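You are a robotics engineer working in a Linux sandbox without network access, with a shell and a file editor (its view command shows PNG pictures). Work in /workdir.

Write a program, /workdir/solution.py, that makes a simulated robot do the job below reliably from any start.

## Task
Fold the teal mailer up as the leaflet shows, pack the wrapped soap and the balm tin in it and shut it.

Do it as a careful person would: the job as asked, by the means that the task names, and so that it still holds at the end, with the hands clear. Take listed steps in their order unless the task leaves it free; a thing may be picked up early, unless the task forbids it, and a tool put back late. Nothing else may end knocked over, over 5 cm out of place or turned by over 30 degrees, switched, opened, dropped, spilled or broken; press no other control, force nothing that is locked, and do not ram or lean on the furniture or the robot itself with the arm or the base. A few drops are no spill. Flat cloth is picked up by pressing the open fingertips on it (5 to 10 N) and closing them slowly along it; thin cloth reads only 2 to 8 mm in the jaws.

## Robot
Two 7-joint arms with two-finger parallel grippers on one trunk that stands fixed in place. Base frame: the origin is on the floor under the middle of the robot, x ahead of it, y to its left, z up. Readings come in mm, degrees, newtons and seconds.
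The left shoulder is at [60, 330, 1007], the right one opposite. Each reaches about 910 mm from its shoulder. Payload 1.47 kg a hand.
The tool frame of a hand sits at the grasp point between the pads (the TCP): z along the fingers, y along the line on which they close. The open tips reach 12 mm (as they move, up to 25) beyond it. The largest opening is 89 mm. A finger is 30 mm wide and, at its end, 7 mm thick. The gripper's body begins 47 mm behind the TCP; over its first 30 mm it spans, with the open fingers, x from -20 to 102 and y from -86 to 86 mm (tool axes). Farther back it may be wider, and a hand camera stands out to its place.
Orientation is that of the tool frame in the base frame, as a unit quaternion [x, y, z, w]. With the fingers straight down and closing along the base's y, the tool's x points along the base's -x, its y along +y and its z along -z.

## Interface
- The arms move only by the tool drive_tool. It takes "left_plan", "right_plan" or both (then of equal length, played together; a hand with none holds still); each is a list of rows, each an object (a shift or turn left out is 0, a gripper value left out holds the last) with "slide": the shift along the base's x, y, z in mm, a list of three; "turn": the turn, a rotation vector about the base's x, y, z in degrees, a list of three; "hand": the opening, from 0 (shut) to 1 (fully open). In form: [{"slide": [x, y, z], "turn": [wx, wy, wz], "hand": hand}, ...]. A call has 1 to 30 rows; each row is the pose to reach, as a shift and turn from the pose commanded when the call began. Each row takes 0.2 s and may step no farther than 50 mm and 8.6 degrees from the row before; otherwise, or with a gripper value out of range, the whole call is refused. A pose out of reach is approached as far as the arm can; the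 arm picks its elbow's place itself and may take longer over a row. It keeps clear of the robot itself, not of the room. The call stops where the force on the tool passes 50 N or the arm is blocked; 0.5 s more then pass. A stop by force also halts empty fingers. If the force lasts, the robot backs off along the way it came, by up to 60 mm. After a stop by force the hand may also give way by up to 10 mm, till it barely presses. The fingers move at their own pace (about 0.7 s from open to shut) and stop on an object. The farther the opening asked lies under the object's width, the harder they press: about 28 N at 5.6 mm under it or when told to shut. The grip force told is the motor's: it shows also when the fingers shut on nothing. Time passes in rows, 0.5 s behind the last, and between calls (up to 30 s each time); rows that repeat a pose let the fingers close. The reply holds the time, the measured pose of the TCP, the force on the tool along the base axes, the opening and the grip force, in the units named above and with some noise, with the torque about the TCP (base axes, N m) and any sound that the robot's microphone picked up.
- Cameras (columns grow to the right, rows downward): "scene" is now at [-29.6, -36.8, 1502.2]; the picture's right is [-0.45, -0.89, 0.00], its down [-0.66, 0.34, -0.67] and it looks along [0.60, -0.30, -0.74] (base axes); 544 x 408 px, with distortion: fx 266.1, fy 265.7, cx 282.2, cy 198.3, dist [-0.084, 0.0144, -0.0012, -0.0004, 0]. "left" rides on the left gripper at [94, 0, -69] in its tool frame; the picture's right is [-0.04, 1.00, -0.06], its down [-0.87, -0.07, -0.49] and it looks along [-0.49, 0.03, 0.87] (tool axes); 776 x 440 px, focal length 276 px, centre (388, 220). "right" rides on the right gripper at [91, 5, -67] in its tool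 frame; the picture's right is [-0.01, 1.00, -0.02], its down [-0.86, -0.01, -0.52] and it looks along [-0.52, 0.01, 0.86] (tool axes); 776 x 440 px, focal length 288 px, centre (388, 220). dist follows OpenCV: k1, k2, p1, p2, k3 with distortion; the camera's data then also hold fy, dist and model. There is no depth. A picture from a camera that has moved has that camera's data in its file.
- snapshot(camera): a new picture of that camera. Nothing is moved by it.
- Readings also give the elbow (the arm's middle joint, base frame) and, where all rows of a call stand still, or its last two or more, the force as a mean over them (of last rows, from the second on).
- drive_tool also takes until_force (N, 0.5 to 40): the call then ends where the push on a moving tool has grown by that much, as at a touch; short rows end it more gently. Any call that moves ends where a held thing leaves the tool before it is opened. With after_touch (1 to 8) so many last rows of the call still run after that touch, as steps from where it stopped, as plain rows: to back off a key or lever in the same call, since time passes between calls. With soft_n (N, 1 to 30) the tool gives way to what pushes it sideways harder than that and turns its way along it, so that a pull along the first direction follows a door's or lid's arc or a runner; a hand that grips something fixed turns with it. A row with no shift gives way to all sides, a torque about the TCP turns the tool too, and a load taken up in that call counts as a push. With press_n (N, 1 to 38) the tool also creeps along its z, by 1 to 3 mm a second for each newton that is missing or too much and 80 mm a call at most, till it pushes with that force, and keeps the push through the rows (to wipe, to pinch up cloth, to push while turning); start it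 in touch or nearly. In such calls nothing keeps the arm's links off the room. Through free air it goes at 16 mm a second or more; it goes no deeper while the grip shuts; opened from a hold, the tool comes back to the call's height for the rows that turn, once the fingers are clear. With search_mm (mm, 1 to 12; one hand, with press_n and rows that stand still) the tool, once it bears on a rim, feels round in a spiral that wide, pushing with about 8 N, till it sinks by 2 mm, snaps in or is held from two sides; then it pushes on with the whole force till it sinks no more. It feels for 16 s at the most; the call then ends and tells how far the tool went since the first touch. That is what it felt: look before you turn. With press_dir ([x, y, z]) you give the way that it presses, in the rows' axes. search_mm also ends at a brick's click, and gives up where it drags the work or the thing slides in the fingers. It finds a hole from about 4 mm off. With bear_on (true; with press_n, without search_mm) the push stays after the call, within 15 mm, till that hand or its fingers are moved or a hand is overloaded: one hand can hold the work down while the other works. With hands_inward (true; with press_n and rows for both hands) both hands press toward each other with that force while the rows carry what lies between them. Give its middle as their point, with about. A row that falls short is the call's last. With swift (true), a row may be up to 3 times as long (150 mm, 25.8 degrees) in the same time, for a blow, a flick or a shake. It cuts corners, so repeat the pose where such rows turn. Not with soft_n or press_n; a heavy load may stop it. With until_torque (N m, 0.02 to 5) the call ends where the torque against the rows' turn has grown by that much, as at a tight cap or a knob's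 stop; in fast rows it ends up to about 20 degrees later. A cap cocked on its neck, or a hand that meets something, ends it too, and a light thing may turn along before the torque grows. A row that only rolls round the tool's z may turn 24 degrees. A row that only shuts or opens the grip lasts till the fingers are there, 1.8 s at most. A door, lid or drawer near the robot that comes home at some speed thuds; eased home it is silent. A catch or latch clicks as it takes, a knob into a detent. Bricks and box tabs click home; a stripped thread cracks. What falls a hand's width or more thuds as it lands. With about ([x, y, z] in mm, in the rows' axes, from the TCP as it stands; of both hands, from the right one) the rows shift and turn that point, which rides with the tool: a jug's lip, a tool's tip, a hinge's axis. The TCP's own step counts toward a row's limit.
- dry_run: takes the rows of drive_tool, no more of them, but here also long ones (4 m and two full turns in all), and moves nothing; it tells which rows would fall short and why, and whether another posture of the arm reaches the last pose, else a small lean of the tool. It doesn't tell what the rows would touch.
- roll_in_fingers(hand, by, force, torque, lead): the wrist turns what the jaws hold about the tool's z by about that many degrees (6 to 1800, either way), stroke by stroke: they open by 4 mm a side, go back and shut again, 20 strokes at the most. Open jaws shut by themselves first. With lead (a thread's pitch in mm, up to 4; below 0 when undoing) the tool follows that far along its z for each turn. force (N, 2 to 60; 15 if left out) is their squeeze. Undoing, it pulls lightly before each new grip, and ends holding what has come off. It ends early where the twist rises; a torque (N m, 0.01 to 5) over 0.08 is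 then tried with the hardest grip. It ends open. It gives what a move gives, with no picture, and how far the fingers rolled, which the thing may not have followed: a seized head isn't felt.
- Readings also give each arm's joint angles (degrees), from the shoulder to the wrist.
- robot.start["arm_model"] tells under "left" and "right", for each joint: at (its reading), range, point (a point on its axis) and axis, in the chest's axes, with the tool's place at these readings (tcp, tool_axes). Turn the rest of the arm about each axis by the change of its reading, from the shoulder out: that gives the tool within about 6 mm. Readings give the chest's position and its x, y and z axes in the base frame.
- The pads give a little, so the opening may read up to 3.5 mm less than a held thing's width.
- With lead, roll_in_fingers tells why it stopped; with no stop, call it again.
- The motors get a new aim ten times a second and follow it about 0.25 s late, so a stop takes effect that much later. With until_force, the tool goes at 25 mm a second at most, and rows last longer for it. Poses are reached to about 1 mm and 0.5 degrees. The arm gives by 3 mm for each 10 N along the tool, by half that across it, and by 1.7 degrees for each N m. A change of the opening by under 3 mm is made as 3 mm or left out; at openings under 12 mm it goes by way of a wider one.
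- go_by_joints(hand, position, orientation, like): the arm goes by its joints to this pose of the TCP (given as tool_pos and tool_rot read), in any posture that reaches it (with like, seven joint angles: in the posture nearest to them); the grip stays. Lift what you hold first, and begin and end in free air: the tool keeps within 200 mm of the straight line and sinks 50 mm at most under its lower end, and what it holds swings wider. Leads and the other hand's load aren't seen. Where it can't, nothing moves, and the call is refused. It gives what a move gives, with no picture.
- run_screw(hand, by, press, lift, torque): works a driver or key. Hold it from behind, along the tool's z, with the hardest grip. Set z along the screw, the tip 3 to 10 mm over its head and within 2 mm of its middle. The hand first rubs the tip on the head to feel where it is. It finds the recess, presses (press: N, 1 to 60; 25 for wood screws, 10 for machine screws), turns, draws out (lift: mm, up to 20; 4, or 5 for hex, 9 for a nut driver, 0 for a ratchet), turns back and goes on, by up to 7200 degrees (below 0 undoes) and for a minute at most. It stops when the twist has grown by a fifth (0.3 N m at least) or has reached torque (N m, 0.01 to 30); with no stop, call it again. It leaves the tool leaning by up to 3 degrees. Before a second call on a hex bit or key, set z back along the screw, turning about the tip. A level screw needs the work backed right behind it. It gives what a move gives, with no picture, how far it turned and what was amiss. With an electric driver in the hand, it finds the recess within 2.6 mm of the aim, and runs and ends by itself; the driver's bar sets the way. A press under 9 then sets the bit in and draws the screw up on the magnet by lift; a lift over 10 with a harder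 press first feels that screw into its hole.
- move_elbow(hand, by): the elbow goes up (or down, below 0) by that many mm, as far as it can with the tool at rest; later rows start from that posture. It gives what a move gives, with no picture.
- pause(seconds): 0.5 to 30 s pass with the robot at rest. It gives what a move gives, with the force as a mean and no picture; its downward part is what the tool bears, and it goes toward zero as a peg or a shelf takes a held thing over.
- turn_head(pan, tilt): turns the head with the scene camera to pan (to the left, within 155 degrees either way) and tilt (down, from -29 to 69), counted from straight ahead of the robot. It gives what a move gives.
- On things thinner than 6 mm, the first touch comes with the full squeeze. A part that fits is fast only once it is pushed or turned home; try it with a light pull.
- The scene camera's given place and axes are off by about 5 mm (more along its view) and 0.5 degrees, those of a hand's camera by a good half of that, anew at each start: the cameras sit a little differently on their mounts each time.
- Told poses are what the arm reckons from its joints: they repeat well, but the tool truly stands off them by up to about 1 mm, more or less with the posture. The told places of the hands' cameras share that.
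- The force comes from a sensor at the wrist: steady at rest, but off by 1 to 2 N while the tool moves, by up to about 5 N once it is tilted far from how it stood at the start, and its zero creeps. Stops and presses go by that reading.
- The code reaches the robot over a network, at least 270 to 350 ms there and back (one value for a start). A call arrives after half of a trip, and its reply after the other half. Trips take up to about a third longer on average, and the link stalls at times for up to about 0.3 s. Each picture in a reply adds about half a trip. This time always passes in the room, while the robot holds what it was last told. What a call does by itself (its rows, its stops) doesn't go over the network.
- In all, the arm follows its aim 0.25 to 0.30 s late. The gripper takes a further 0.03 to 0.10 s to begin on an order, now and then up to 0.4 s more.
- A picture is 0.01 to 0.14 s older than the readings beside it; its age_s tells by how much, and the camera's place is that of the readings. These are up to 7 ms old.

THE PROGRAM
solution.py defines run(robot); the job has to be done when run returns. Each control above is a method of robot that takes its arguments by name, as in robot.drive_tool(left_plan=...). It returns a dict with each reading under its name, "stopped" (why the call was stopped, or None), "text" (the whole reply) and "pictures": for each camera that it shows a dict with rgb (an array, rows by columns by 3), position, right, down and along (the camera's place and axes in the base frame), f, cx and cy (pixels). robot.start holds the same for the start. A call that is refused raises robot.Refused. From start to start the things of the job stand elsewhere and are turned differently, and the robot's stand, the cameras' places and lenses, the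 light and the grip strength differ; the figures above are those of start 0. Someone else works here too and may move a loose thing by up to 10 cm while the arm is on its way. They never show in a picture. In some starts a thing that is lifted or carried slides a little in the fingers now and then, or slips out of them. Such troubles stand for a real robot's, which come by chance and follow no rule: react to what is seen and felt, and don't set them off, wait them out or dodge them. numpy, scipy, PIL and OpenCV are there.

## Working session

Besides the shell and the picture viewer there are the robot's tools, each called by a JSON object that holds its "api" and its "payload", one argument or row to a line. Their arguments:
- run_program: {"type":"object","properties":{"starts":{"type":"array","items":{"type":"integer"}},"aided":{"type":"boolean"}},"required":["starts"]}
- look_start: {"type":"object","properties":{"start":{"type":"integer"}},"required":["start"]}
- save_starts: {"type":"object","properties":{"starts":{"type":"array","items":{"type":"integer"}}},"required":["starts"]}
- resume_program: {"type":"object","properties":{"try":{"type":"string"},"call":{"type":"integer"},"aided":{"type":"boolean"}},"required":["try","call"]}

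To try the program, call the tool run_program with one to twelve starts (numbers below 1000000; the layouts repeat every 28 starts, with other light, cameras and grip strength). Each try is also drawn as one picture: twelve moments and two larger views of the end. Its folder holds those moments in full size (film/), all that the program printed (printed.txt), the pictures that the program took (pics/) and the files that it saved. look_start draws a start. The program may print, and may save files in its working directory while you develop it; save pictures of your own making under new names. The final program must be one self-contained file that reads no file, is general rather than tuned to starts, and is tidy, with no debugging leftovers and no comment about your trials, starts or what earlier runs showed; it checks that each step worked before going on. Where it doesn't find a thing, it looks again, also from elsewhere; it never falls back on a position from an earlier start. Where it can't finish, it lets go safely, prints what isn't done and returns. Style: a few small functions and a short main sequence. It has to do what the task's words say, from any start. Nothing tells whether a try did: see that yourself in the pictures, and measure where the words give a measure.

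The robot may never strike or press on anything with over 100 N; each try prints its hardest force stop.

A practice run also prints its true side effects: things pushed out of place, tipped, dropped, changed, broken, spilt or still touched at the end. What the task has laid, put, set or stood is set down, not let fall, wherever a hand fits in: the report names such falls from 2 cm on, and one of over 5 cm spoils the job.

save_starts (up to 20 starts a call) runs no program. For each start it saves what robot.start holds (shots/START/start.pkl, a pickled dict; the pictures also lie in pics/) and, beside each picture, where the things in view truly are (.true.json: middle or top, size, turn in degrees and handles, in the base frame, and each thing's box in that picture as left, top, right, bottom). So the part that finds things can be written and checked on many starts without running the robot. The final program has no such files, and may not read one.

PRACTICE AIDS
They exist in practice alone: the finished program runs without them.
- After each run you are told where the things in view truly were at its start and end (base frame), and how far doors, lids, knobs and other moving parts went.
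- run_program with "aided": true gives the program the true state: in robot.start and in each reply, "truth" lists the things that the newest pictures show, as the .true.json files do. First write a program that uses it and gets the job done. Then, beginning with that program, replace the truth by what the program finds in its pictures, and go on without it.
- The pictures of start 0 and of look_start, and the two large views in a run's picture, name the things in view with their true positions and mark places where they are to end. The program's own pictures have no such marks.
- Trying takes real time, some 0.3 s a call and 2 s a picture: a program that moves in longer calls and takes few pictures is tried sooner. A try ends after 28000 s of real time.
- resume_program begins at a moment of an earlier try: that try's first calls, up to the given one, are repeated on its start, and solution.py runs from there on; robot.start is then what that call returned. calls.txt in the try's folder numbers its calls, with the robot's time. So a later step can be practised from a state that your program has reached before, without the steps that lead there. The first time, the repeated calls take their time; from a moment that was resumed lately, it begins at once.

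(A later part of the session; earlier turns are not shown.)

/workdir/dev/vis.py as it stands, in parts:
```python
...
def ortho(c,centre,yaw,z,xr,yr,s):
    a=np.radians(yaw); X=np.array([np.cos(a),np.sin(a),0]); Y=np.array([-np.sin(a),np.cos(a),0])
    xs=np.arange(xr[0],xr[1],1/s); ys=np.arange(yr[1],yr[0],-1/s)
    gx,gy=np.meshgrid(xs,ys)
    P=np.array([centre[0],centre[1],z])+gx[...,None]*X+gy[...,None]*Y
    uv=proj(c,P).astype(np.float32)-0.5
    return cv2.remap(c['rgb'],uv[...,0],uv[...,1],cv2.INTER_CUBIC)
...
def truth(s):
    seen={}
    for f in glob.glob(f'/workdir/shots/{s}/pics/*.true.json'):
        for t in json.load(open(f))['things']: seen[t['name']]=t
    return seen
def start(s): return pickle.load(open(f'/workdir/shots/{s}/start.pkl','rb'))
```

{"api": "resume_program", "payload": {
  "try": "012_start14",
  "call": 2,
  "aided": true
}}

```text
start 14: the program ran to its end; ended at 138 s after 49 calls; force stops 1, the hardest at 50 N; side effects: none; picture: runs/021_start14/film.png
truly, at the start (base frame, mm): teal mailer middle [455.0, -230.0, 736.0], turned -91.0 degrees; wrapped soap middle [630.0, -450.0, 744.0], turned -6.0 degrees; teal mailer inside top [459.0, -230.0, 738.0], turned -91.0 degrees; balm tin middle [364.0, -426.0, 743.0], turned 76.0 degrees; teal mailer right front ear middle [369.0, -343.0, 736.0], turned to -0.0 degrees (shut 90.0, open 0.0); teal mailer front wall middle [370.0, -228.0, 736.0], turned to 0.0 degrees (shut 90.0, open 0.0); teal mailer left inner wall middle [459.0, -42.0, 736.0], turned to 0.0 degrees (shut 90.0, open 0.0); teal mailer left front ear middle [373.0, -114.0, 736.0], turned to -0.0 degrees (shut 90.0, open 0.0); teal mailer left wall top middle [458.0, -74.0,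 736.0], turned to 0.0 degrees (shut 90.0, open 0.0); teal mailer right outer wall middle [453.0, -353.0, 736.0], turned to -0.0 degrees (shut 90.0, open 0.0); teal mailer right wall top middle [453.0, -386.0, 736.0], turned to 0.0 degrees (shut 90.0, open 0.0); teal mailer left outer wall middle [458.0, -107.0, 736.0], turned to -0.0 degrees (shut 90.0, open 0.0); teal mailer right inner wall middle [452.0, -418.0, 736.0], turned to 0.0 degrees (shut 90.0, open 0.0); teal mailer left back ear middle [542.0, -117.0, 736.0], turned to 0.0 degrees (shut 90.0, open 0.0); teal mailer right back ear middle [538.0, -346.0, 736.0], turned to 0.0 degrees (shut 90.0, open 0.0); teal mailer back wall middle [542.0, -231.0, 736.0], turned to -0.0 degrees (shut 90.0, open 0.0)
truly, at the end (base frame, mm): teal mailer middle [468.0, -228.0, 736.0], turned -91.0 degrees; wrapped soap middle [630.0, -450.0, 744.0], turned -6.0 degrees; teal mailer inside top [472.0, -228.0, 738.0], turned -91.0 degrees; balm tin middle [364.0, -426.0, 743.0], turned 76.0 degrees; teal mailer front wall middle [382.0, -227.0, 736.0], turned to 0.0 degrees (shut 90.0, open 0.0); teal mailer right front ear middle [381.0, -342.0, 736.0], turned to 0.0 degrees (shut 90.0, open 0.0); teal mailer left front ear middle [385.0, -112.0, 736.0], turned to 0.0 degrees (shut 90.0, open 0.0); teal mailer right outer wall middle [466.0, -351.0, 736.0], turned to 0.0 degrees (shut 90.0, open 0.0); teal mailer left outer wall middle [469.0, -105.0, 736.0], turned to 0.0 degrees (shut 90.0, open 0.0); teal mailer left wall top middle [470.0, -72.0, 736.0], turned to -0.0 degrees (shut 90.0, open 0.0); teal mailer left inner wall middle [470.0, -40.0, 736.0], turned to 0.0 degrees (shut 90.0, open 0.0); teal mailer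 right wall top middle [465.0, -384.0, 736.0], turned to -0.0 degrees (shut 90.0, open 0.0); teal mailer left back ear middle [554.0, -114.0, 736.0], turned to 0.0 degrees (shut 90.0, open 0.0); teal mailer right inner wall middle [465.0, -416.0, 736.0], turned to -0.0 degrees (shut 90.0, open 0.0); teal mailer back wall middle [554.0, -229.0, 736.0], turned to 0.0 degrees (shut 90.0, open 0.0); teal mailer right back ear middle [551.0, -344.0, 736.0], turned to 0.1 degrees (shut 90.0, open 0.0)
truly, parts that move: teal mailer right front ear turns from 90 (shut) to 0 (open) degrees: -0 at the start, -0 to -0 on the way, 0 at the end; teal mailer front wall turns from 90 (shut) to 0 (open) degrees: 0 at the start, 0 to 0 on the way, 0 at the end; teal mailer left inner wall turns from 90 (shut) to 0 (open) degrees: 0 at the start, 0 to 0 on the way, 0 at the end; teal mailer left front ear turns from 90 (shut) to 0 (open) degrees: -0 at the start, -0 to -0 on the way, 0 at the end; teal mailer left wall top turns from 90 (shut) to 0 (open) degrees: 0 at the start, 0 to 0 on the way, -0 at the end; teal mailer right outer wall turns from 90 (shut) to 0 (open) degrees: -0 at the start, -0 to 0.1 on the way, 0 at the end; teal mailer right wall top turns from 90 (shut) to 0 (open) degrees: 0 at the start, 0 to 0 on the way, -0 at the end; teal mailer left outer wall turns from 90 (shut) to 0 (open) degrees: -0 at the start, -0 to 0.2 on the way, 0 at the end
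   ! stopped in row 7 (right hand): touch
13.2 t r[-0.1, 40.6, 3.1] F[-0.1, -0.1, 0.6] o89  M[455.0, -230.0, 736.0] -91.0 t0
14.9 12p r[-0.2, 40.7, 2.7] F[0.6, -3.0, 12.7] o89  M[455.0, -230.0, 736.0] -91.0 t0
17.8   shift40 r[-0.7, 78.2, 2.4] F[-0.2, -4.1, 9.8] o90  M[487.0, -230.0, 736.0] -91.0 t0
20.9   turn20 r[-0.1, 82.8, 1.3] F[-0.7, -1.0, 10.1] o91  M[488.0, -231.0, 736.0] -91.0 t0
   ! stopped in row 1 (right hand): the held thing left the tool; the commanded pose is now the measured one
31.0 20p r[0.4, 41.2, 2.4] F[2.4, -6.7, 19.9] o90  M[455.0, -230.0, 736.0] -92.0 t0
33.9   shift40 r[-1.9, 78.5, 1.8] F[-0.3, -8.2, 19.6] o90  M[487.0, -229.0, 736.0] -91.0 t0
36.8   turn20 r[-2.6, 82.7, 0.4] F[-4.1, -3.8, 17.5] o91  M[490.0, -231.0, 736.0] -90.0 t0
   ! stopped in row 1 (right hand): the held thing left the tool; the commanded pose is now the measured one
47.5 10z r[-0.2, 39.9, 2.9] F[0.8, -3.3, 7.9] o89  M[457.0, -228.0, 736.0] -91.0 t0
50.6   shift40 r[-0.9, 79.4, 2.8] F[-0.4, -3.3, 7.6] o90  M[489.0, -228.0, 736.0] -91.0 t0
53.7   turn20 r[-0.5, 81.8, 2.7] F[-0.2, -0.1, 5.9] o89  M[490.0, -229.0, 736.0] -91.0 t0
63.9 20z r[-1.0, 40.4, 3.0] F[0.2, -5.2, 13.5] o89  M[461.0, -228.0, 736.0] -91.0 t0
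67.0   shift40 r[-2.2, 79.7, 2.5] F[-1.2, -5.2, 12.0] o90  M[495.0, -227.0, 736.0] -91.0 t0
70.1   turn20 r[-0.5, 83.3, 1.6] F[0.3, 1.5, 6.9] o91  M[496.0, -228.0, 736.0] -90.0 t0
   ! stopped in row 1 (right hand): the held thing left the tool; the commanded pose is now the measured one
   ! stopped in row 24 (right hand): touch
3 [   0.5 -122.7   -3.6]
   ! stopped in row 21 (right hand): touch
10 [-1.000e-01 -1.293e+02 -9.600e+00]
   ! stopped in row 21 (right hand): touch
20 [  -0.5 -129.4  -20.1]
   ! stopped in row 20 (right hand): touch
30 [   0.8 -129.1  -30. ]
   ! stopped in row 20 (right hand): touch
40 [  -0.5 -129.3  -39.7]
   ! stopped in row 16 (right hand): touch
50 [   0.3 -138.7  -49.4]
   ! stopped in row 9 (right hand): the force on the tool passed its limit at 50 N (the readings are from after the stop); the commanded pose is now the measured one
57 [ 1.000e-01 -1.508e+02 -5.700e+01]
```

```bash
cd /workdir; grep -v touch runs/021_start14/printed.txt | head -13 | cut -c1-120
```

```text
13.2 t r[-0.1, 40.6, 3.1] F[-0.1, -0.1, 0.6] o89  M[455.0, -230.0, 736.0] -91.0 t0
14.9 12p r[-0.2, 40.7, 2.7] F[0.6, -3.0, 12.7] o89  M[455.0, -230.0, 736.0] -91.0 t0
17.8   shift40 r[-0.7, 78.2, 2.4] F[-0.2, -4.1, 9.8] o90  M[487.0, -230.0, 736.0] -91.0 t0
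20.9   turn20 r[-0.1, 82.8, 1.3] F[-0.7, -1.0, 10.1] o91  M[488.0, -231.0, 736.0] -91.0 t0
   ! stopped in row 1 (right hand): the held thing left the tool; the commanded pose is now the measured one
31.0 20p r[0.4, 41.2, 2.4] F[2.4, -6.7, 19.9] o90  M[455.0, -230.0, 736.0] -92.0 t0
33.9   shift40 r[-1.9, 78.5, 1.8] F[-0.3, -8.2, 19.6] o90  M[487.0, -229.0, 736.0] -91.0 t0
36.8   turn20 r[-2.6, 82.7, 0.4] F[-4.1, -3.8, 17.5] o91  M[490.0, -231.0, 736.0] -90.0 t0
   ! stopped in row 1 (right hand): the held thing left the tool; the commanded pose is now the measured one
47.5 10z r[-0.2, 39.9, 2.9] F[0.8, -3.3, 7.9] o89  M[457.0, -228.0, 736.0] -91.0 t0
50.6   shift40 r[-0.9, 79.4, 2.8] F[-0.4, -3.3, 7.6] o90  M[489.0, -228.0, 736.0] -91.0 t0
53.7   turn20 r[-0.5, 81.8, 2.7] F[-0.2, -0.1, 5.9] o89  M[490.0, -229.0, 736.0] -91.0 t0
63.9 20z r[-1.0, 40.4, 3.0] F[0.2, -5.2, 13.5] o89  M[461.0, -228.0, 736.0] -91.0 t0
```

```bash
cd /workdir && ls . dev runs && cat dev/kin.py dev/base1.py dev/vis.py
```

```text
.:
dev
pics
runs
shots
solution.py
start0

dev:
base0.py
base1.py
kin.py
vis.py

runs:
003_start0
004_start7
005_start7
006_start7
007_start7
008_start7
009_start7
010_start7
011_start7
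012_start14
013_start14
014_start14
015_start14
016_start14
017_start14
018_start14
019_start14
020_start14
021_start14
import numpy as np
from scipy.spatial.transform import Rotation as Rot
class Chain:
    def __init__(s,start,h):
        m=start['arm_model'][h]
        s.q0=np.array(m['at']); s.lim=np.array(m['range']); s.axis=np.array(m['axis'],float)
        s.axis/=np.linalg.norm(s.axis,axis=1)[:,None]
        o=np.array(start['chest position'])
        s.point=np.array(m['point'])+o; s.tcp=np.array(m['tcp'])+o; s.R0=np.array(m['tool_axes']).T
        s.K=[np.cross(np.eye(3),a) for a in s.axis]
    def fk(s,q):
        R=np.eye(3); t=np.zeros(3); P=[];W=[]
        for a,K,p,d in zip(s.axis,s.K,s.point,np.radians(q-s.q0)):
            P.append(R@p+t); W.append(R@a)
            Q=np.eye(3)+np.sin(d)*K+(1-np.cos(d))*K@K
            t=t+R@(p-Q@p); R=R@Q
        return R@s.tcp+t,R@s.R0,np.array(P),np.array(W)
    def ik(s,p,R,q,pref=None,w=(0,0,1,0,.3,0,0.05),it=60):
        q=np.array(q,float); Rm=R.as_matrix(); w=np.array(w); pref=np.zeros(7) if pref is None else np.array(pref)
        for i in range(it):
            x,Q,P,W=s.fk(q)
            e=np.r_[(p-x)/300,Rot.from_matrix(Rm@Q.T).as_rotvec()]
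            J=np.vstack([np.cross(W,x-P).T/300,W.T])
            Ji=J.T@np.linalg.inv(J@J.T+1e-3*np.eye(6))
            dq=Ji@e+(i<it-8)*0.3*(np.eye(7)-np.linalg.pinv(J)@J)@(w*np.radians(pref-q))
            dq*=min(1,0.4/(np.abs(dq).max()+1e-9))
            q=np.clip(q+np.degrees(dq),s.lim[:,0]+2,s.lim[:,1]-2); q[3]=max(q[3],28)
        return q,np.linalg.norm(e)*300
import pickle
import numpy as np
from scipy.spatial.transform import Rotation as Rot
A=lambda *v: np.array(v,float)
def tip_reach(opening):
    y=opening/2-8.95
    return np.sqrt(55**2-y*y)-30.0
def tool(cam,lean=0,towards=0):
    """cam: azimuth of tool x; the wrist leans by lean degrees towards azimuth towards"""
    R=Rot.from_euler('z',cam,degrees=True)*Rot.from_euler('x',180,degrees=True)
    t=np.radians(towards)
    return Rot.from_rotvec(A(-np.sin(t),np.cos(t),0)*lean,degrees=True)*R
class Bot:
    def __init__(s,robot):
        s.r=robot; s.last=robot.start; s.cmd={}; s.T={}; s.n=0; s.verbose=False; s.off={'left':(0,0,24.5),'right':(0,0,24.5)}
        if 'left_tool_pos' not in s.last: s.last=robot.pause(seconds=0.5)
        s.note(robot.start)
        for h in('left','right'): s.sync(h)
        s.o=np.zeros(3); s.F=Rot.identity()
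        if 'arm_model' in robot.start: s.ch={h:Chain(robot.start,h) for h in('left','right')}
    def note(s,r):
        s.fresh=set()
        tr=r.get('truth') or []
        if isinstance(tr,dict): tr=tr.get('things',[])
        for t in tr: s.T[t['name']]=t; s.fresh.add(t['name'])
    def frame(s,c,yaw): s.o=A(*c); s.F=Rot.from_euler('z',yaw,degrees=True)
    def sync(s,h): s.cmd[h]=(np.array(s.last[h+'_tool_pos'],float),Rot.from_quat(s.last[h+'_tool_rot']))
    def tip(s,h,off=None):
        off=s.off[h] if off is None else off
        p=np.array(s.last[h+'_tool_pos'])+Rot.from_quat(s.last[h+'_tool_rot']).apply(off)
        return s.F.inv().apply(p-s.o)
    def force(s,h): return s.F.inv().apply(s.last[h+'_ft_force'])
    def P(s,p,R,off=(0,0,24.5),hand=None):
        R=s.F*R
        return (s.o+s.F.apply(p)-R.apply(off),R,hand)
    def move(s,step=30,deg=8,tag='',**kw):
        paths={h:kw.pop(h) for h in('left','right') if h in kw}
        paths={h:(v if isinstance(v,list) else [v]) for h,v in paths.items()}
        N=max(len(v) for v in paths.values())
        cur={h:s.cmd[h] for h in paths}; rows={h:[] for h in paths}
        for i in range(N):
            tg={h:v[min(i,len(v)-1)] for h,v in paths.items()}
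            dw={h:(tg[h][0]-cur[h][0],(tg[h][1]*cur[h][1].inv()).as_rotvec(degrees=True)) for h in paths}
            n=int(max([1]+[np.ceil(max(np.linalg.norm(d)/step,np.linalg.norm(w)/deg)) for d,w in dw.values()]))
            for h,(d,w) in dw.items():
                rows[h]+=[(cur[h][0]+d*k/n,Rot.from_rotvec(w*k/n,degrees=True)*cur[h][1],tg[h][2]) for k in range(1,n+1)]
                cur[h]=tg[h][:2]
        n=len(next(iter(rows.values())))
        for a in range(0,n,30):
            plan={}
            for h in rows:
                p0,R0=s.cmd[h]
                plan[h+'_plan']=[dict(slide=[float(v) for v in p-p0],turn=[float(v) for v in (R*R0.inv()).as_rotvec(degrees=True)],**({} if g is None else {'hand':g})) for p,R,g in rows[h][a:a+30]]
            s.last=s.r.drive_tool(**plan,**kw); s.note(s.last); s.n+=1
            odd=[l for l in s.last['text'].split('\n') if not l.startswith(('left_','right_','chest','head','clock','left joints','right joints','stops so far','hardest press'))]
            for h in rows:
                s.cmd[h]=rows[h][a:a+30][-1][:2]
                if s.last['stopped'] or 'press_n' in kw or any('reach' in l for l in odd): s.sync(h)
            if odd: print('   !',' | '.join(odd).replace('the force on the tool changed by as much as was asked; the commanded pose now lies on the row\'s line, as far along as the tool got','touch')[:300])
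            if any('leant' in l or 'reach' in l for l in odd): print([s.last[h+'_joint angles'] for h in rows]); raise SystemExit
            if s.last['stopped'] or any('reach' in l for l in odd): print([s.last[h+'_joint angles'] for h in rows]) if not s.last['stopped'] else 0; break
        if tag: s.say(tag,list(rows))
        return s.last
    def say(s,tag,hs=()):
        ab=lambda n:''.join(w[0] for w in n.split()[2:])
        print(f"{s.last.get('clock')} {tag}",*[f"{h[0]}{np.round(s.tip(h),1).tolist()} F{np.round(s.force(h),1).tolist()} o{s.last[h+'_opening']:.0f}"+(f" q{np.round(s.last[h+'_joint angles']).astype(int).tolist()}" if s.verbose else '') for h in hs],
          ' '.join(f"{ab(n)}={s.T[n]['now']:.1f}" for n in sorted(s.fresh) if 'now' in s.T[n] and n.startswith('teal') and abs(s.T[n]['now'])>=0.3),
          *([f"M{s.T['teal mailer']['centre']} {s.T['teal mailer']['yaw']} t{s.T['teal mailer']['tilt']}"] if 'teal mailer' in s.fresh else []))
    def pause(s,t,tag=''):
        s.last=s.r.pause(seconds=t); s.note(s.last)
        if tag: s.say(tag,('left','right'))
    def snap(s,c,name=None):
        r=s.r.snapshot(camera=c); s.note(r)
        if name: pickle.dump((r,{k:v for k,v in s.last.items() if k!='pictures'}),open(name+'.pkl','wb'))
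        return r
    def joints(s,h,pose):
        p,R,_=pose; sg=1 if h=='left' else -1
        az=np.degrees(np.arctan2(p[1]-330*sg,p[0]-60)); x=R.apply([1,0,0]); ca=np.degrees(np.arctan2(x[1],x[0]))
        q,e=s.ch[h].ik(p,R,[-sg*az,10,0,110,0,60,sg*((ca-az+180)%360-180)])
        s.last=s.r.go_by_joints(hand=h,position=p.tolist(),orientation=R.as_quat().tolist(),like=q.tolist()); s.note(s.last); s.cmd[h]=(p,R)
        print('joints',h,q.round().tolist(),round(e,1),s.last[h+'_joint angles'],s.last['stopped'])
    def bear(s,h,n):
        s.move(**{h:[(*s.cmd[h],None)]*6},press_n=n,press_dir=[0,0,-1],bear_on=True,tag='bear')
    def fr(s):
        m=s.T['teal mailer']; s.frame((*m['centre'][:2],m['foot_top_z'][0]),m['yaw'])
    def ang(s,n): return s.T['teal mailer '+n]['now']
cs=lambda a:np.cos(np.radians(a)); sn=lambda a:np.sin(np.radians(a))
import numpy as np, cv2, pickle
def proj(c,P):
    d=np.asarray(P,float)-c['position']
    z=d@c['along']; x=d@c['right']/z; y=d@c['down']/z
    if 'dist' in c:
        k1,k2,p1,p2,k3=c['dist']; r2=x*x+y*y; k=1+k1*r2+k2*r2**2+k3*r2**3
        x,y=x*k+2*p1*x*y+p2*(r2+2*x*x), y*k+p1*(r2+2*y*y)+2*p2*x*y
    u=c['cx']+c['f']*x; v=c['cy']+c.get('fy',c['f'])*y
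    u=np.where(z>1,u,-1e4)
    return np.stack([u,v],-1)
def ortho(c,centre,yaw,z,xr,yr,s):
    a=np.radians(yaw); X=np.array([np.cos(a),np.sin(a),0]); Y=np.array([-np.sin(a),np.cos(a),0])
    xs=np.arange(xr[0],xr[1],1/s); ys=np.arange(yr[1],yr[0],-1/s)
    gx,gy=np.meshgrid(xs,ys)
    P=np.array([centre[0],centre[1],z])+gx[...,None]*X+gy[...,None]*Y
    uv=proj(c,P).astype(np.float32)-0.5
    return cv2.remap(c['rgb'],uv[...,0],uv[...,1],cv2.INTER_CUBIC)
def load(f,cam):
    return pickle.load(open(f,'rb'))[0]['pictures'][cam]
import json,glob
def truth(s):
    seen={}
    for f in glob.glob(f'/workdir/shots/{s}/pics/*.true.json'):
        for t in json.load(open(f))['things']: seen[t['name']]=t
    return seen
def start(s): return pickle.load(open(f'/workdir/shots/{s}/start.pkl','rb'))
```

View /workdir/start0/pics/000_scene.png

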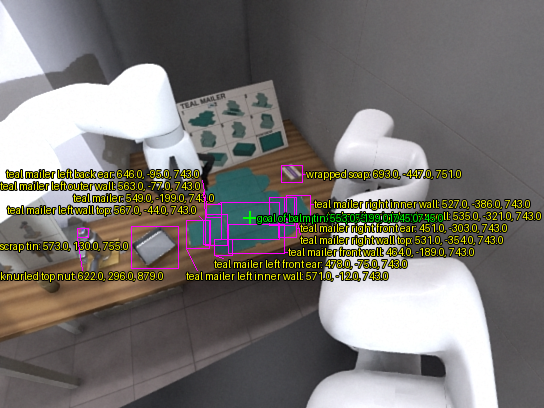

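```bash
cd /workdir && sed -n '/^cs=/,$p' solution.py; cat /tmp/show2.py; python3 -c "
import sys; sys.path.insert(0,'dev')
from vis import *
t=truth(14)
for k,v in t.items(): print(v)
"
```

```text
cs=lambda a:np.cos(np.radians(a)); sn=lambda a:np.sin(np.radians(a))
def run(robot):
    b=Bot(robot); b.fr()
    RR=tool(0); op=b.off['right']=(0,0,12)
    b.move(right=[b.P((0,40,60),RR,op),b.P((0,40,8),RR,op)])
    b.move(right=b.P((0,40,-5),RR,op),step=1,until_force=3,tag='t')
    z=b.tip('right')[2]
    for N,mode in ((12,'p'),(20,'p'),(10,'z'),(20,'z')):
        kw=dict(press_n=N,press_dir=[0,0,-1]) if mode=='p' else {}
        zz=z if mode=='p' else z-N*0.35
        b.move(right=[b.P((0,40,zz),RR,op)]*4,**kw,tag=f'{N}{mode}')
        b.move(right=b.P((0,80,zz),RR,op),step=4,**kw,tag='  shift40')
        b.move(right=b.P((0,80,zz),tool(20),op),deg=2,**kw,tag='  turn20')
        b.move(right=[b.P((0,80,zz),RR,op),b.P((0,40,zz),RR,op)],step=4,deg=2,**kw)
        b.move(right=b.P((0,40,15),RR,op)); b.sync('right');  b.move(right=b.P((0,40,z+1),RR,op),step=2)
    # outer profile of a finger against the table's front edge
    b.off['right']=(0,0,24.5)
    b.move(right=[b.P((0,40,50),RR,op),b.P((0,-170,50),RR,hand=0)],step=20)
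    for d in (3,10,20,30,40,50,57):
        b.move(right=b.P((0,-165,-d),RR),step=10)
        b.move(right=b.P((0,-110,-d),RR),step=2,until_force=2); print(d,b.tip('right').round(1))
        b.move(right=b.P((0,-165,-d),RR),step=10)
    robot.turn_head(pan=0,tilt=-20)
import json,sys,glob,pickle
names=set()
for s in range(28):
    seen={}
    for f in glob.glob(f'shots/{s}/pics/*.true.json'):
        for t in json.load(open(f))['things']:
            t.pop('box',None); seen[t['name']]=t
    names|=set(seen)
    d=pickle.load(open(f'shots/{s}/start.pkl','rb'))
    def g(n):
        t=seen.get(n)
        if not t: return f'{n[:6]} none'
        return f"{n[:6]} {[int(v) for v in t['centre']]} {[int(v) for v in t['size']]} y{t['yaw']:.0f}"
    print(s,g('teal mailer'),'|',g('wrapped soap'),'|',g('balm tin'),'|',g('scrap tin')[:26], d['head pan, tilt'])
print(names)
{'name': 'teal mailer', 'centre': [455.0, -230.0, 736.0], 'size': [186.0, 113.0, 3.0], 'yaw': -91.0, 'tilt': 0, 'foot_top_z': [735.0, 738.0], 'box': [233, 117, 349, 189]}
{'name': 'wrapped soap', 'centre': [630.0, -450.0, 744.0], 'size': [84.0, 54.0, 19.0], 'yaw': -6.0, 'tilt': 0, 'foot_top_z': [735.0, 754.0], 'box': [192, 208, 231, 245]}
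{'name': 'teal mailer inside', 'top': [459.0, -230.0, 738.0], 'size': [142.0, 86.0], 'yaw': -91.0}
{'name': 'balm tin', 'centre': [364.0, -426.0, 743.0], 'size': [52.0, 52.0, 17.0], 'yaw': 76.0, 'tilt': 0, 'foot_top_z': [735.0, 752.0], 'box': [136, 72, 181, 111]}
{'name': 'teal mailer right front ear', 'centre': [369.0, -343.0, 736.0], 'handles': [[372.0, -363.0, 736.0]], 'moves': 'turns', 'axis': [-1.0, 0.02, 0.0], 'pivot': [367.0, -318.0, 736.0], 'now': -0.0, 'shut_open': [90.0, 0.0], 'box': [194, 77, 235, 116]}
{'name': 'teal mailer front wall', 'centre': [370.0, -228.0, 736.0], 'moves': 'turns', 'axis': [0.02, 1.0, 0.0], 'pivot': [399.0, -229.0, 736.0], 'now': 0.0, 'shut_open': [90.0, 0.0], 'box': [222, 76, 345, 126]}
{'name': 'teal mailer left inner wall', 'centre': [459.0, -42.0, 736.0], 'handles': [[459.0, -21.0, 736.0]], 'moves': 'turns', 'axis': [1.0, -0.02, 0.0], 'pivot': [458.0, -71.0, 736.0], 'now': 0.0, 'shut_open': [90.0, 0.0], 'box': [384, 131, 423, 192]}
{'name': 'teal mailer left front ear', 'centre': [373.0, -114.0, 736.0], 'handles': [[377.0, -94.0, 736.0]], 'moves': 'turns', 'axis': [1.0, -0.02, 0.0], 'pivot': [370.0, -138.0, 736.0], 'now': -0.0, 'shut_open': [90.0, 0.0], 'box': [342, 86, 377, 126]}
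{'name': 'teal mailer left wall top', 'centre': [458.0, -74.0, 736.0], 'moves': 'turns', 'axis': [1.0, -0.02, 0.0], 'pivot': [458.0, -78.0, 736.0], 'now': 0.0, 'shut_open': [90.0, 0.0], 'box': [381, 131, 387, 191]}
{'name': 'teal mailer right outer wall', 'centre': [453.0, -353.0, 736.0], 'moves': 'turns', 'axis': [-1.0, 0.02, 0.0], 'pivot': [454.0, -323.0, 736.0], 'now': -0.0, 'shut_open': [90.0, 0.0], 'box': [198, 114, 253, 181]}
{'name': 'teal mailer right wall top', 'centre': [453.0, -386.0, 736.0], 'moves': 'turns', 'axis': [-1.0, 0.02, 0.0], 'pivot': [453.0, -382.0, 736.0], 'now': 0.0, 'shut_open': [90.0, 0.0], 'box': [195, 116, 222, 177]}
{'name': 'teal mailer left outer wall', 'centre': [458.0, -107.0, 736.0], 'moves': 'turns', 'axis': [1.0, -0.02, 0.0], 'pivot': [457.0, -137.0, 736.0], 'now': -0.0, 'shut_open': [90.0, 0.0], 'box': [346, 125, 383, 192]}
{'name': 'teal mailer right inner wall', 'centre': [452.0, -418.0, 736.0], 'handles': [[452.0, -439.0, 736.0]], 'moves': 'turns', 'axis': [-1.0, 0.02, 0.0], 'pivot': [452.0, -389.0, 736.0], 'now': 0.0, 'shut_open': [90.0, 0.0], 'box': [163, 115, 219, 176]}
{'name': 'teal mailer left back ear', 'centre': [542.0, -117.0, 736.0], 'handles': [[539.0, -97.0, 736.0]], 'moves': 'turns', 'axis': [1.0, -0.02, 0.0], 'pivot': [544.0, -142.0, 736.0], 'now': 0.0, 'shut_open': [90.0, 0.0], 'box': [347, 190, 375, 214]}
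{'name': 'teal mailer right back ear', 'centre': [538.0, -346.0, 736.0], 'handles': [[534.0, -366.0, 736.0]], 'moves': 'turns', 'axis': [-1.0, 0.02, 0.0], 'pivot': [540.0, -321.0, 736.0], 'now': 0.0, 'shut_open': [90.0, 0.0], 'box': [229, 180, 262, 206]}
{'name': 'teal mailer back wall', 'centre': [542.0, -231.0, 736.0], 'moves': 'turns', 'axis': [-0.02, -1.0, 0.0], 'pivot': [512.0, -231.0, 736.0], 'now': -0.0, 'shut_open': [90.0, 0.0], 'box': [255, 181, 349, 215]}
```

```bash
cd /workdir && python3 /tmp/show2.py | cut -c1-170; cat > /tmp/lay.py <<'E'
import sys; sys.path.insert(0,'/workdir/dev')
from vis import *
ims=[]
for s in range(28):
    st=start(s); t=truth(s); m=t['teal mailer']
    im=ortho(st['pictures']['scene'],(0,0),-90,m['foot_top_z'][0],(-550,750),(150,1000),0.3)
    im=np.ascontiguousarray(im)
    im=np.clip(im.astype(float)*110/np.median(im[60:200,100:300].max(2)),0,255).astype(np.uint8)
    f=lambda x,y:(int((550-y)*0.3),int((1000-x)*0.3))
    for n in('wrapped soap','balm tin','scrap tin'):
        if n in t: cv2.circle(im,f(*t[n]['centre'][:2]),2,(255,0,0),-1)
    for sg in(1,-1): cv2.circle(im,f(60,330*sg),int(715*.3),(255,255,0),1)
    cv2.putText(im,str(s),(3,20),0,.7,(255,255,0),2)
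    ims.append(im)
ims=[i[:255,:390] for i in ims]
cv2.imwrite('/tmp/lay.png',np.vstack([np.hstack(ims[i:i+4]) for i in range(0,28,4)])[...,::-1])
E
python3 /tmp/lay.py
```

```text
0 teal m [549, -199, 743] [186, 113, 3] y-97 | wrappe [693, -447, 751] [81, 52, 18] y5 | balm t [452, -505, 751] [57, 57, 18] y14 | scrap  [573, 130, 755] [11 [-27.0, 48.
1 teal m [590, -203, 746] [186, 113, 3] y-38 | wrappe [683, -433, 755] [78, 50, 20] y-142 | balm t [419, -312, 753] [58, 58, 17] y-85 | scrap  [408, 132, 759] [11 [-22.9,
2 teal m [552, -203, 749] [186, 113, 3] y-92 | wrappe [588, -474, 757] [73, 47, 20] y12 | balm t [713, -414, 756] [57, 57, 17] y142 | scrap  [441, 123, 762] [12 [-25.9, 4
3 teal m [540, 92, 737] [186, 113, 3] y-59 | wrappe [655, -165, 745] [79, 50, 20] y-114 | balm t [850, -34, 744] [58, 58, 18] y33 | scrap  [422, 423, 749] [11 [-4.7, 49.2
4 teal m [526, -72, 733] [186, 113, 3] y9 | wrappe [498, -321, 742] [74, 47, 20] y-169 | balm t [343, -248, 741] [55, 55, 19] y-134 | scrap  none [-14.9, 55.9]
5 teal m [528, -193, 745] [186, 113, 3] y-53 | wrappe [465, -381, 753] [84, 54, 19] y8 | balm t [525, -454, 753] [51, 51, 18] y-59 | scrap  [436, 167, 757] [11 [-20.8, 52
6 teal m [417, -156, 736] [186, 113, 3] y-122 | wrappe [411, -508, 744] [82, 53, 19] y-30 | balm t [586, -508, 744] [56, 56, 18] y9 | scrap  [362, 104, 749] [10 [-26.2, 5
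7 teal m [400, -107, 732] [186, 113, 3] y-91 | wrappe [539, -270, 740] [79, 51, 19] y1 | balm t [492, -392, 740] [53, 53, 19] y86 | scrap  none [-14.3, 57.6]
8 teal m [453, -254, 748] [186, 113, 3] y-112 | wrappe [553, -550, 756] [82, 52, 18] y-98 | balm t [446, -587, 756] [54, 54, 18] y76 | scrap  [391, 16, 761] [121 [-35.3, 
9 teal m [440, -144, 736] [186, 113, 3] y-23 | wrappe [599, -393, 744] [80, 51, 18] y-100 | balm t [501, -371, 744] [55, 55, 19] y-4 | scrap  [381, 176, 749] [11 [-18.3, 
10 teal m [578, -21, 749] [186, 113, 3] y-121 | wrappe [547, -400, 756] [84, 54, 18] y-138 | balm t [526, -306, 756] [54, 54, 18] y23 | scrap  [451, 221, 761] [12 [-24.5,
11 teal m [416, -54, 749] [186, 113, 3] y-61 | wrappe [678, -199, 756] [78, 50, 18] y153 | balm t [646, -386, 757] [52, 52, 19] y66 | scrap  none [-12.9, 54.6]
12 teal m [540, -237, 736] [186, 113, 3] y-33 | wrappe [503, -470, 745] [73, 47, 20] y-63 | balm t [650, -497, 744] [54, 54, 18] y26 | scrap  [403, 78, 749] [107 [-26.9, 
13 teal m [489, -284, 735] [186, 113, 3] y19 | wrappe [454, -496, 743] [81, 52, 19] y-10 | balm t [591, -544, 742] [56, 56, 18] y-35 | scrap  [381, 55, 747] [117 [-38.0, 
14 teal m [455, -230, 736] [186, 113, 3] y-91 | wrappe [630, -450, 744] [84, 54, 19] y-6 | balm t [364, -426, 743] [52, 52, 17] y76 | scrap  none [-23.3, 51.4]
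15 teal m [439, -208, 744] [186, 113, 3] y-157 | wrappe [281, -604, 752] [78, 50, 20] y-46 | balm t [309, -459, 751] [55, 55, 17] y39 | scrap  [449, 83, 756] [114 [-33.2,
16 teal m [493, -183, 734] [186, 113, 3] y-96 | wrappe [441, -495, 742] [81, 52, 19] y11 | balm t [528, -449, 742] [56, 56, 19] y-9 | scrap  [518, 116, 746] [10 [-34.1, 5
17 teal m [422, -265, 736] [186, 113, 3] y-107 | wrappe [402, -581, 744] [82, 52, 19] y-55 | balm t [501, -508, 743] [54, 54, 17] y-176 | scrap  [416, 69, 749] [112 [-32.
18 teal m [542, -187, 749] [186, 113, 3] y-115 | wrappe [390, -528, 757] [80, 51, 19] y14 | balm t [584, -447, 757] [58, 58, 18] y-13 | scrap  [421, 49, 761] [117 [-28.4,
19 teal m [498, -192, 737] [186, 113, 3] y165 | wrappe [504, -565, 745] [82, 53, 18] y164 | balm t [644, -545, 744] [58, 58, 17] y26 | scrap  [454, 66, 750] [124 [-28.4, 
20 teal m [468, -221, 737] [186, 113, 3] y14 | wrappe [392, -458, 746] [73, 47, 20] y18 | balm t [500, -425, 746] [57, 57, 19] y-59 | scrap  [405, 129, 751] [12 [-28.8, 5
21 teal m [562, 138, 735] [186, 113, 3] y-34 | wrappe [809, -56, 743] [82, 53, 19] y170 | balm t [606, -74, 742] [55, 55, 17] y-16 | scrap  [407, 440, 748] [12 [7.5, 49.2
22 teal m [427, -111, 751] [186, 113, 3] y-50 | wrappe [523, -420, 759] [83, 54, 19] y179 | balm t [398, -471, 758] [58, 58, 18] y-79 | scrap  none [-30.3, 57.0]
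23 teal m [533, -110, 734] [186, 113, 3] y-33 | wrappe [417, -313, 743] [83, 53, 20] y-116 | balm t [486, -447, 741] [53, 53, 18] y10 | scrap  [457, 189, 746] [12 [-24.6,
24 teal m [581, -227, 743] [186, 113, 3] y-16 | wrappe [601, -432, 751] [84, 54, 18] y-109 | balm t [719, -472, 752] [56, 56, 19] y-134 | scrap  [460, 144, 756] [12 [-26.
25 teal m [426, -178, 734] [186, 113, 3] y-9 | wrappe [329, -422, 742] [79, 51, 18] y-90 | balm t [429, -355, 742] [59, 59, 17] y171 | scrap  none [-30.9, 57.2]
26 teal m [423, -229, 751] [186, 113, 3] y-1 | wrappe [461, -442, 758] [80, 51, 18] y-62 | balm t [312, -469, 759] [58, 58, 19] y21 | scrap  [410, 184, 763] [11 [-28.9, 5
27 teal m [533, 164, 739] [186, 113, 3] y-53 | wrappe [650, -151, 747] [84, 54, 19] y-42 | balm t [809, -22, 747] [53, 53, 19] y107 | scrap  [390, 464, 752] [10 [0.8, 50.
{'knurled top nut', 'teal mailer left front ear', 'teal mailer left back ear', 'teal mailer right outer wall', 'teal mailer lid', 'teal mailer right lid wing', 'teal mail
```

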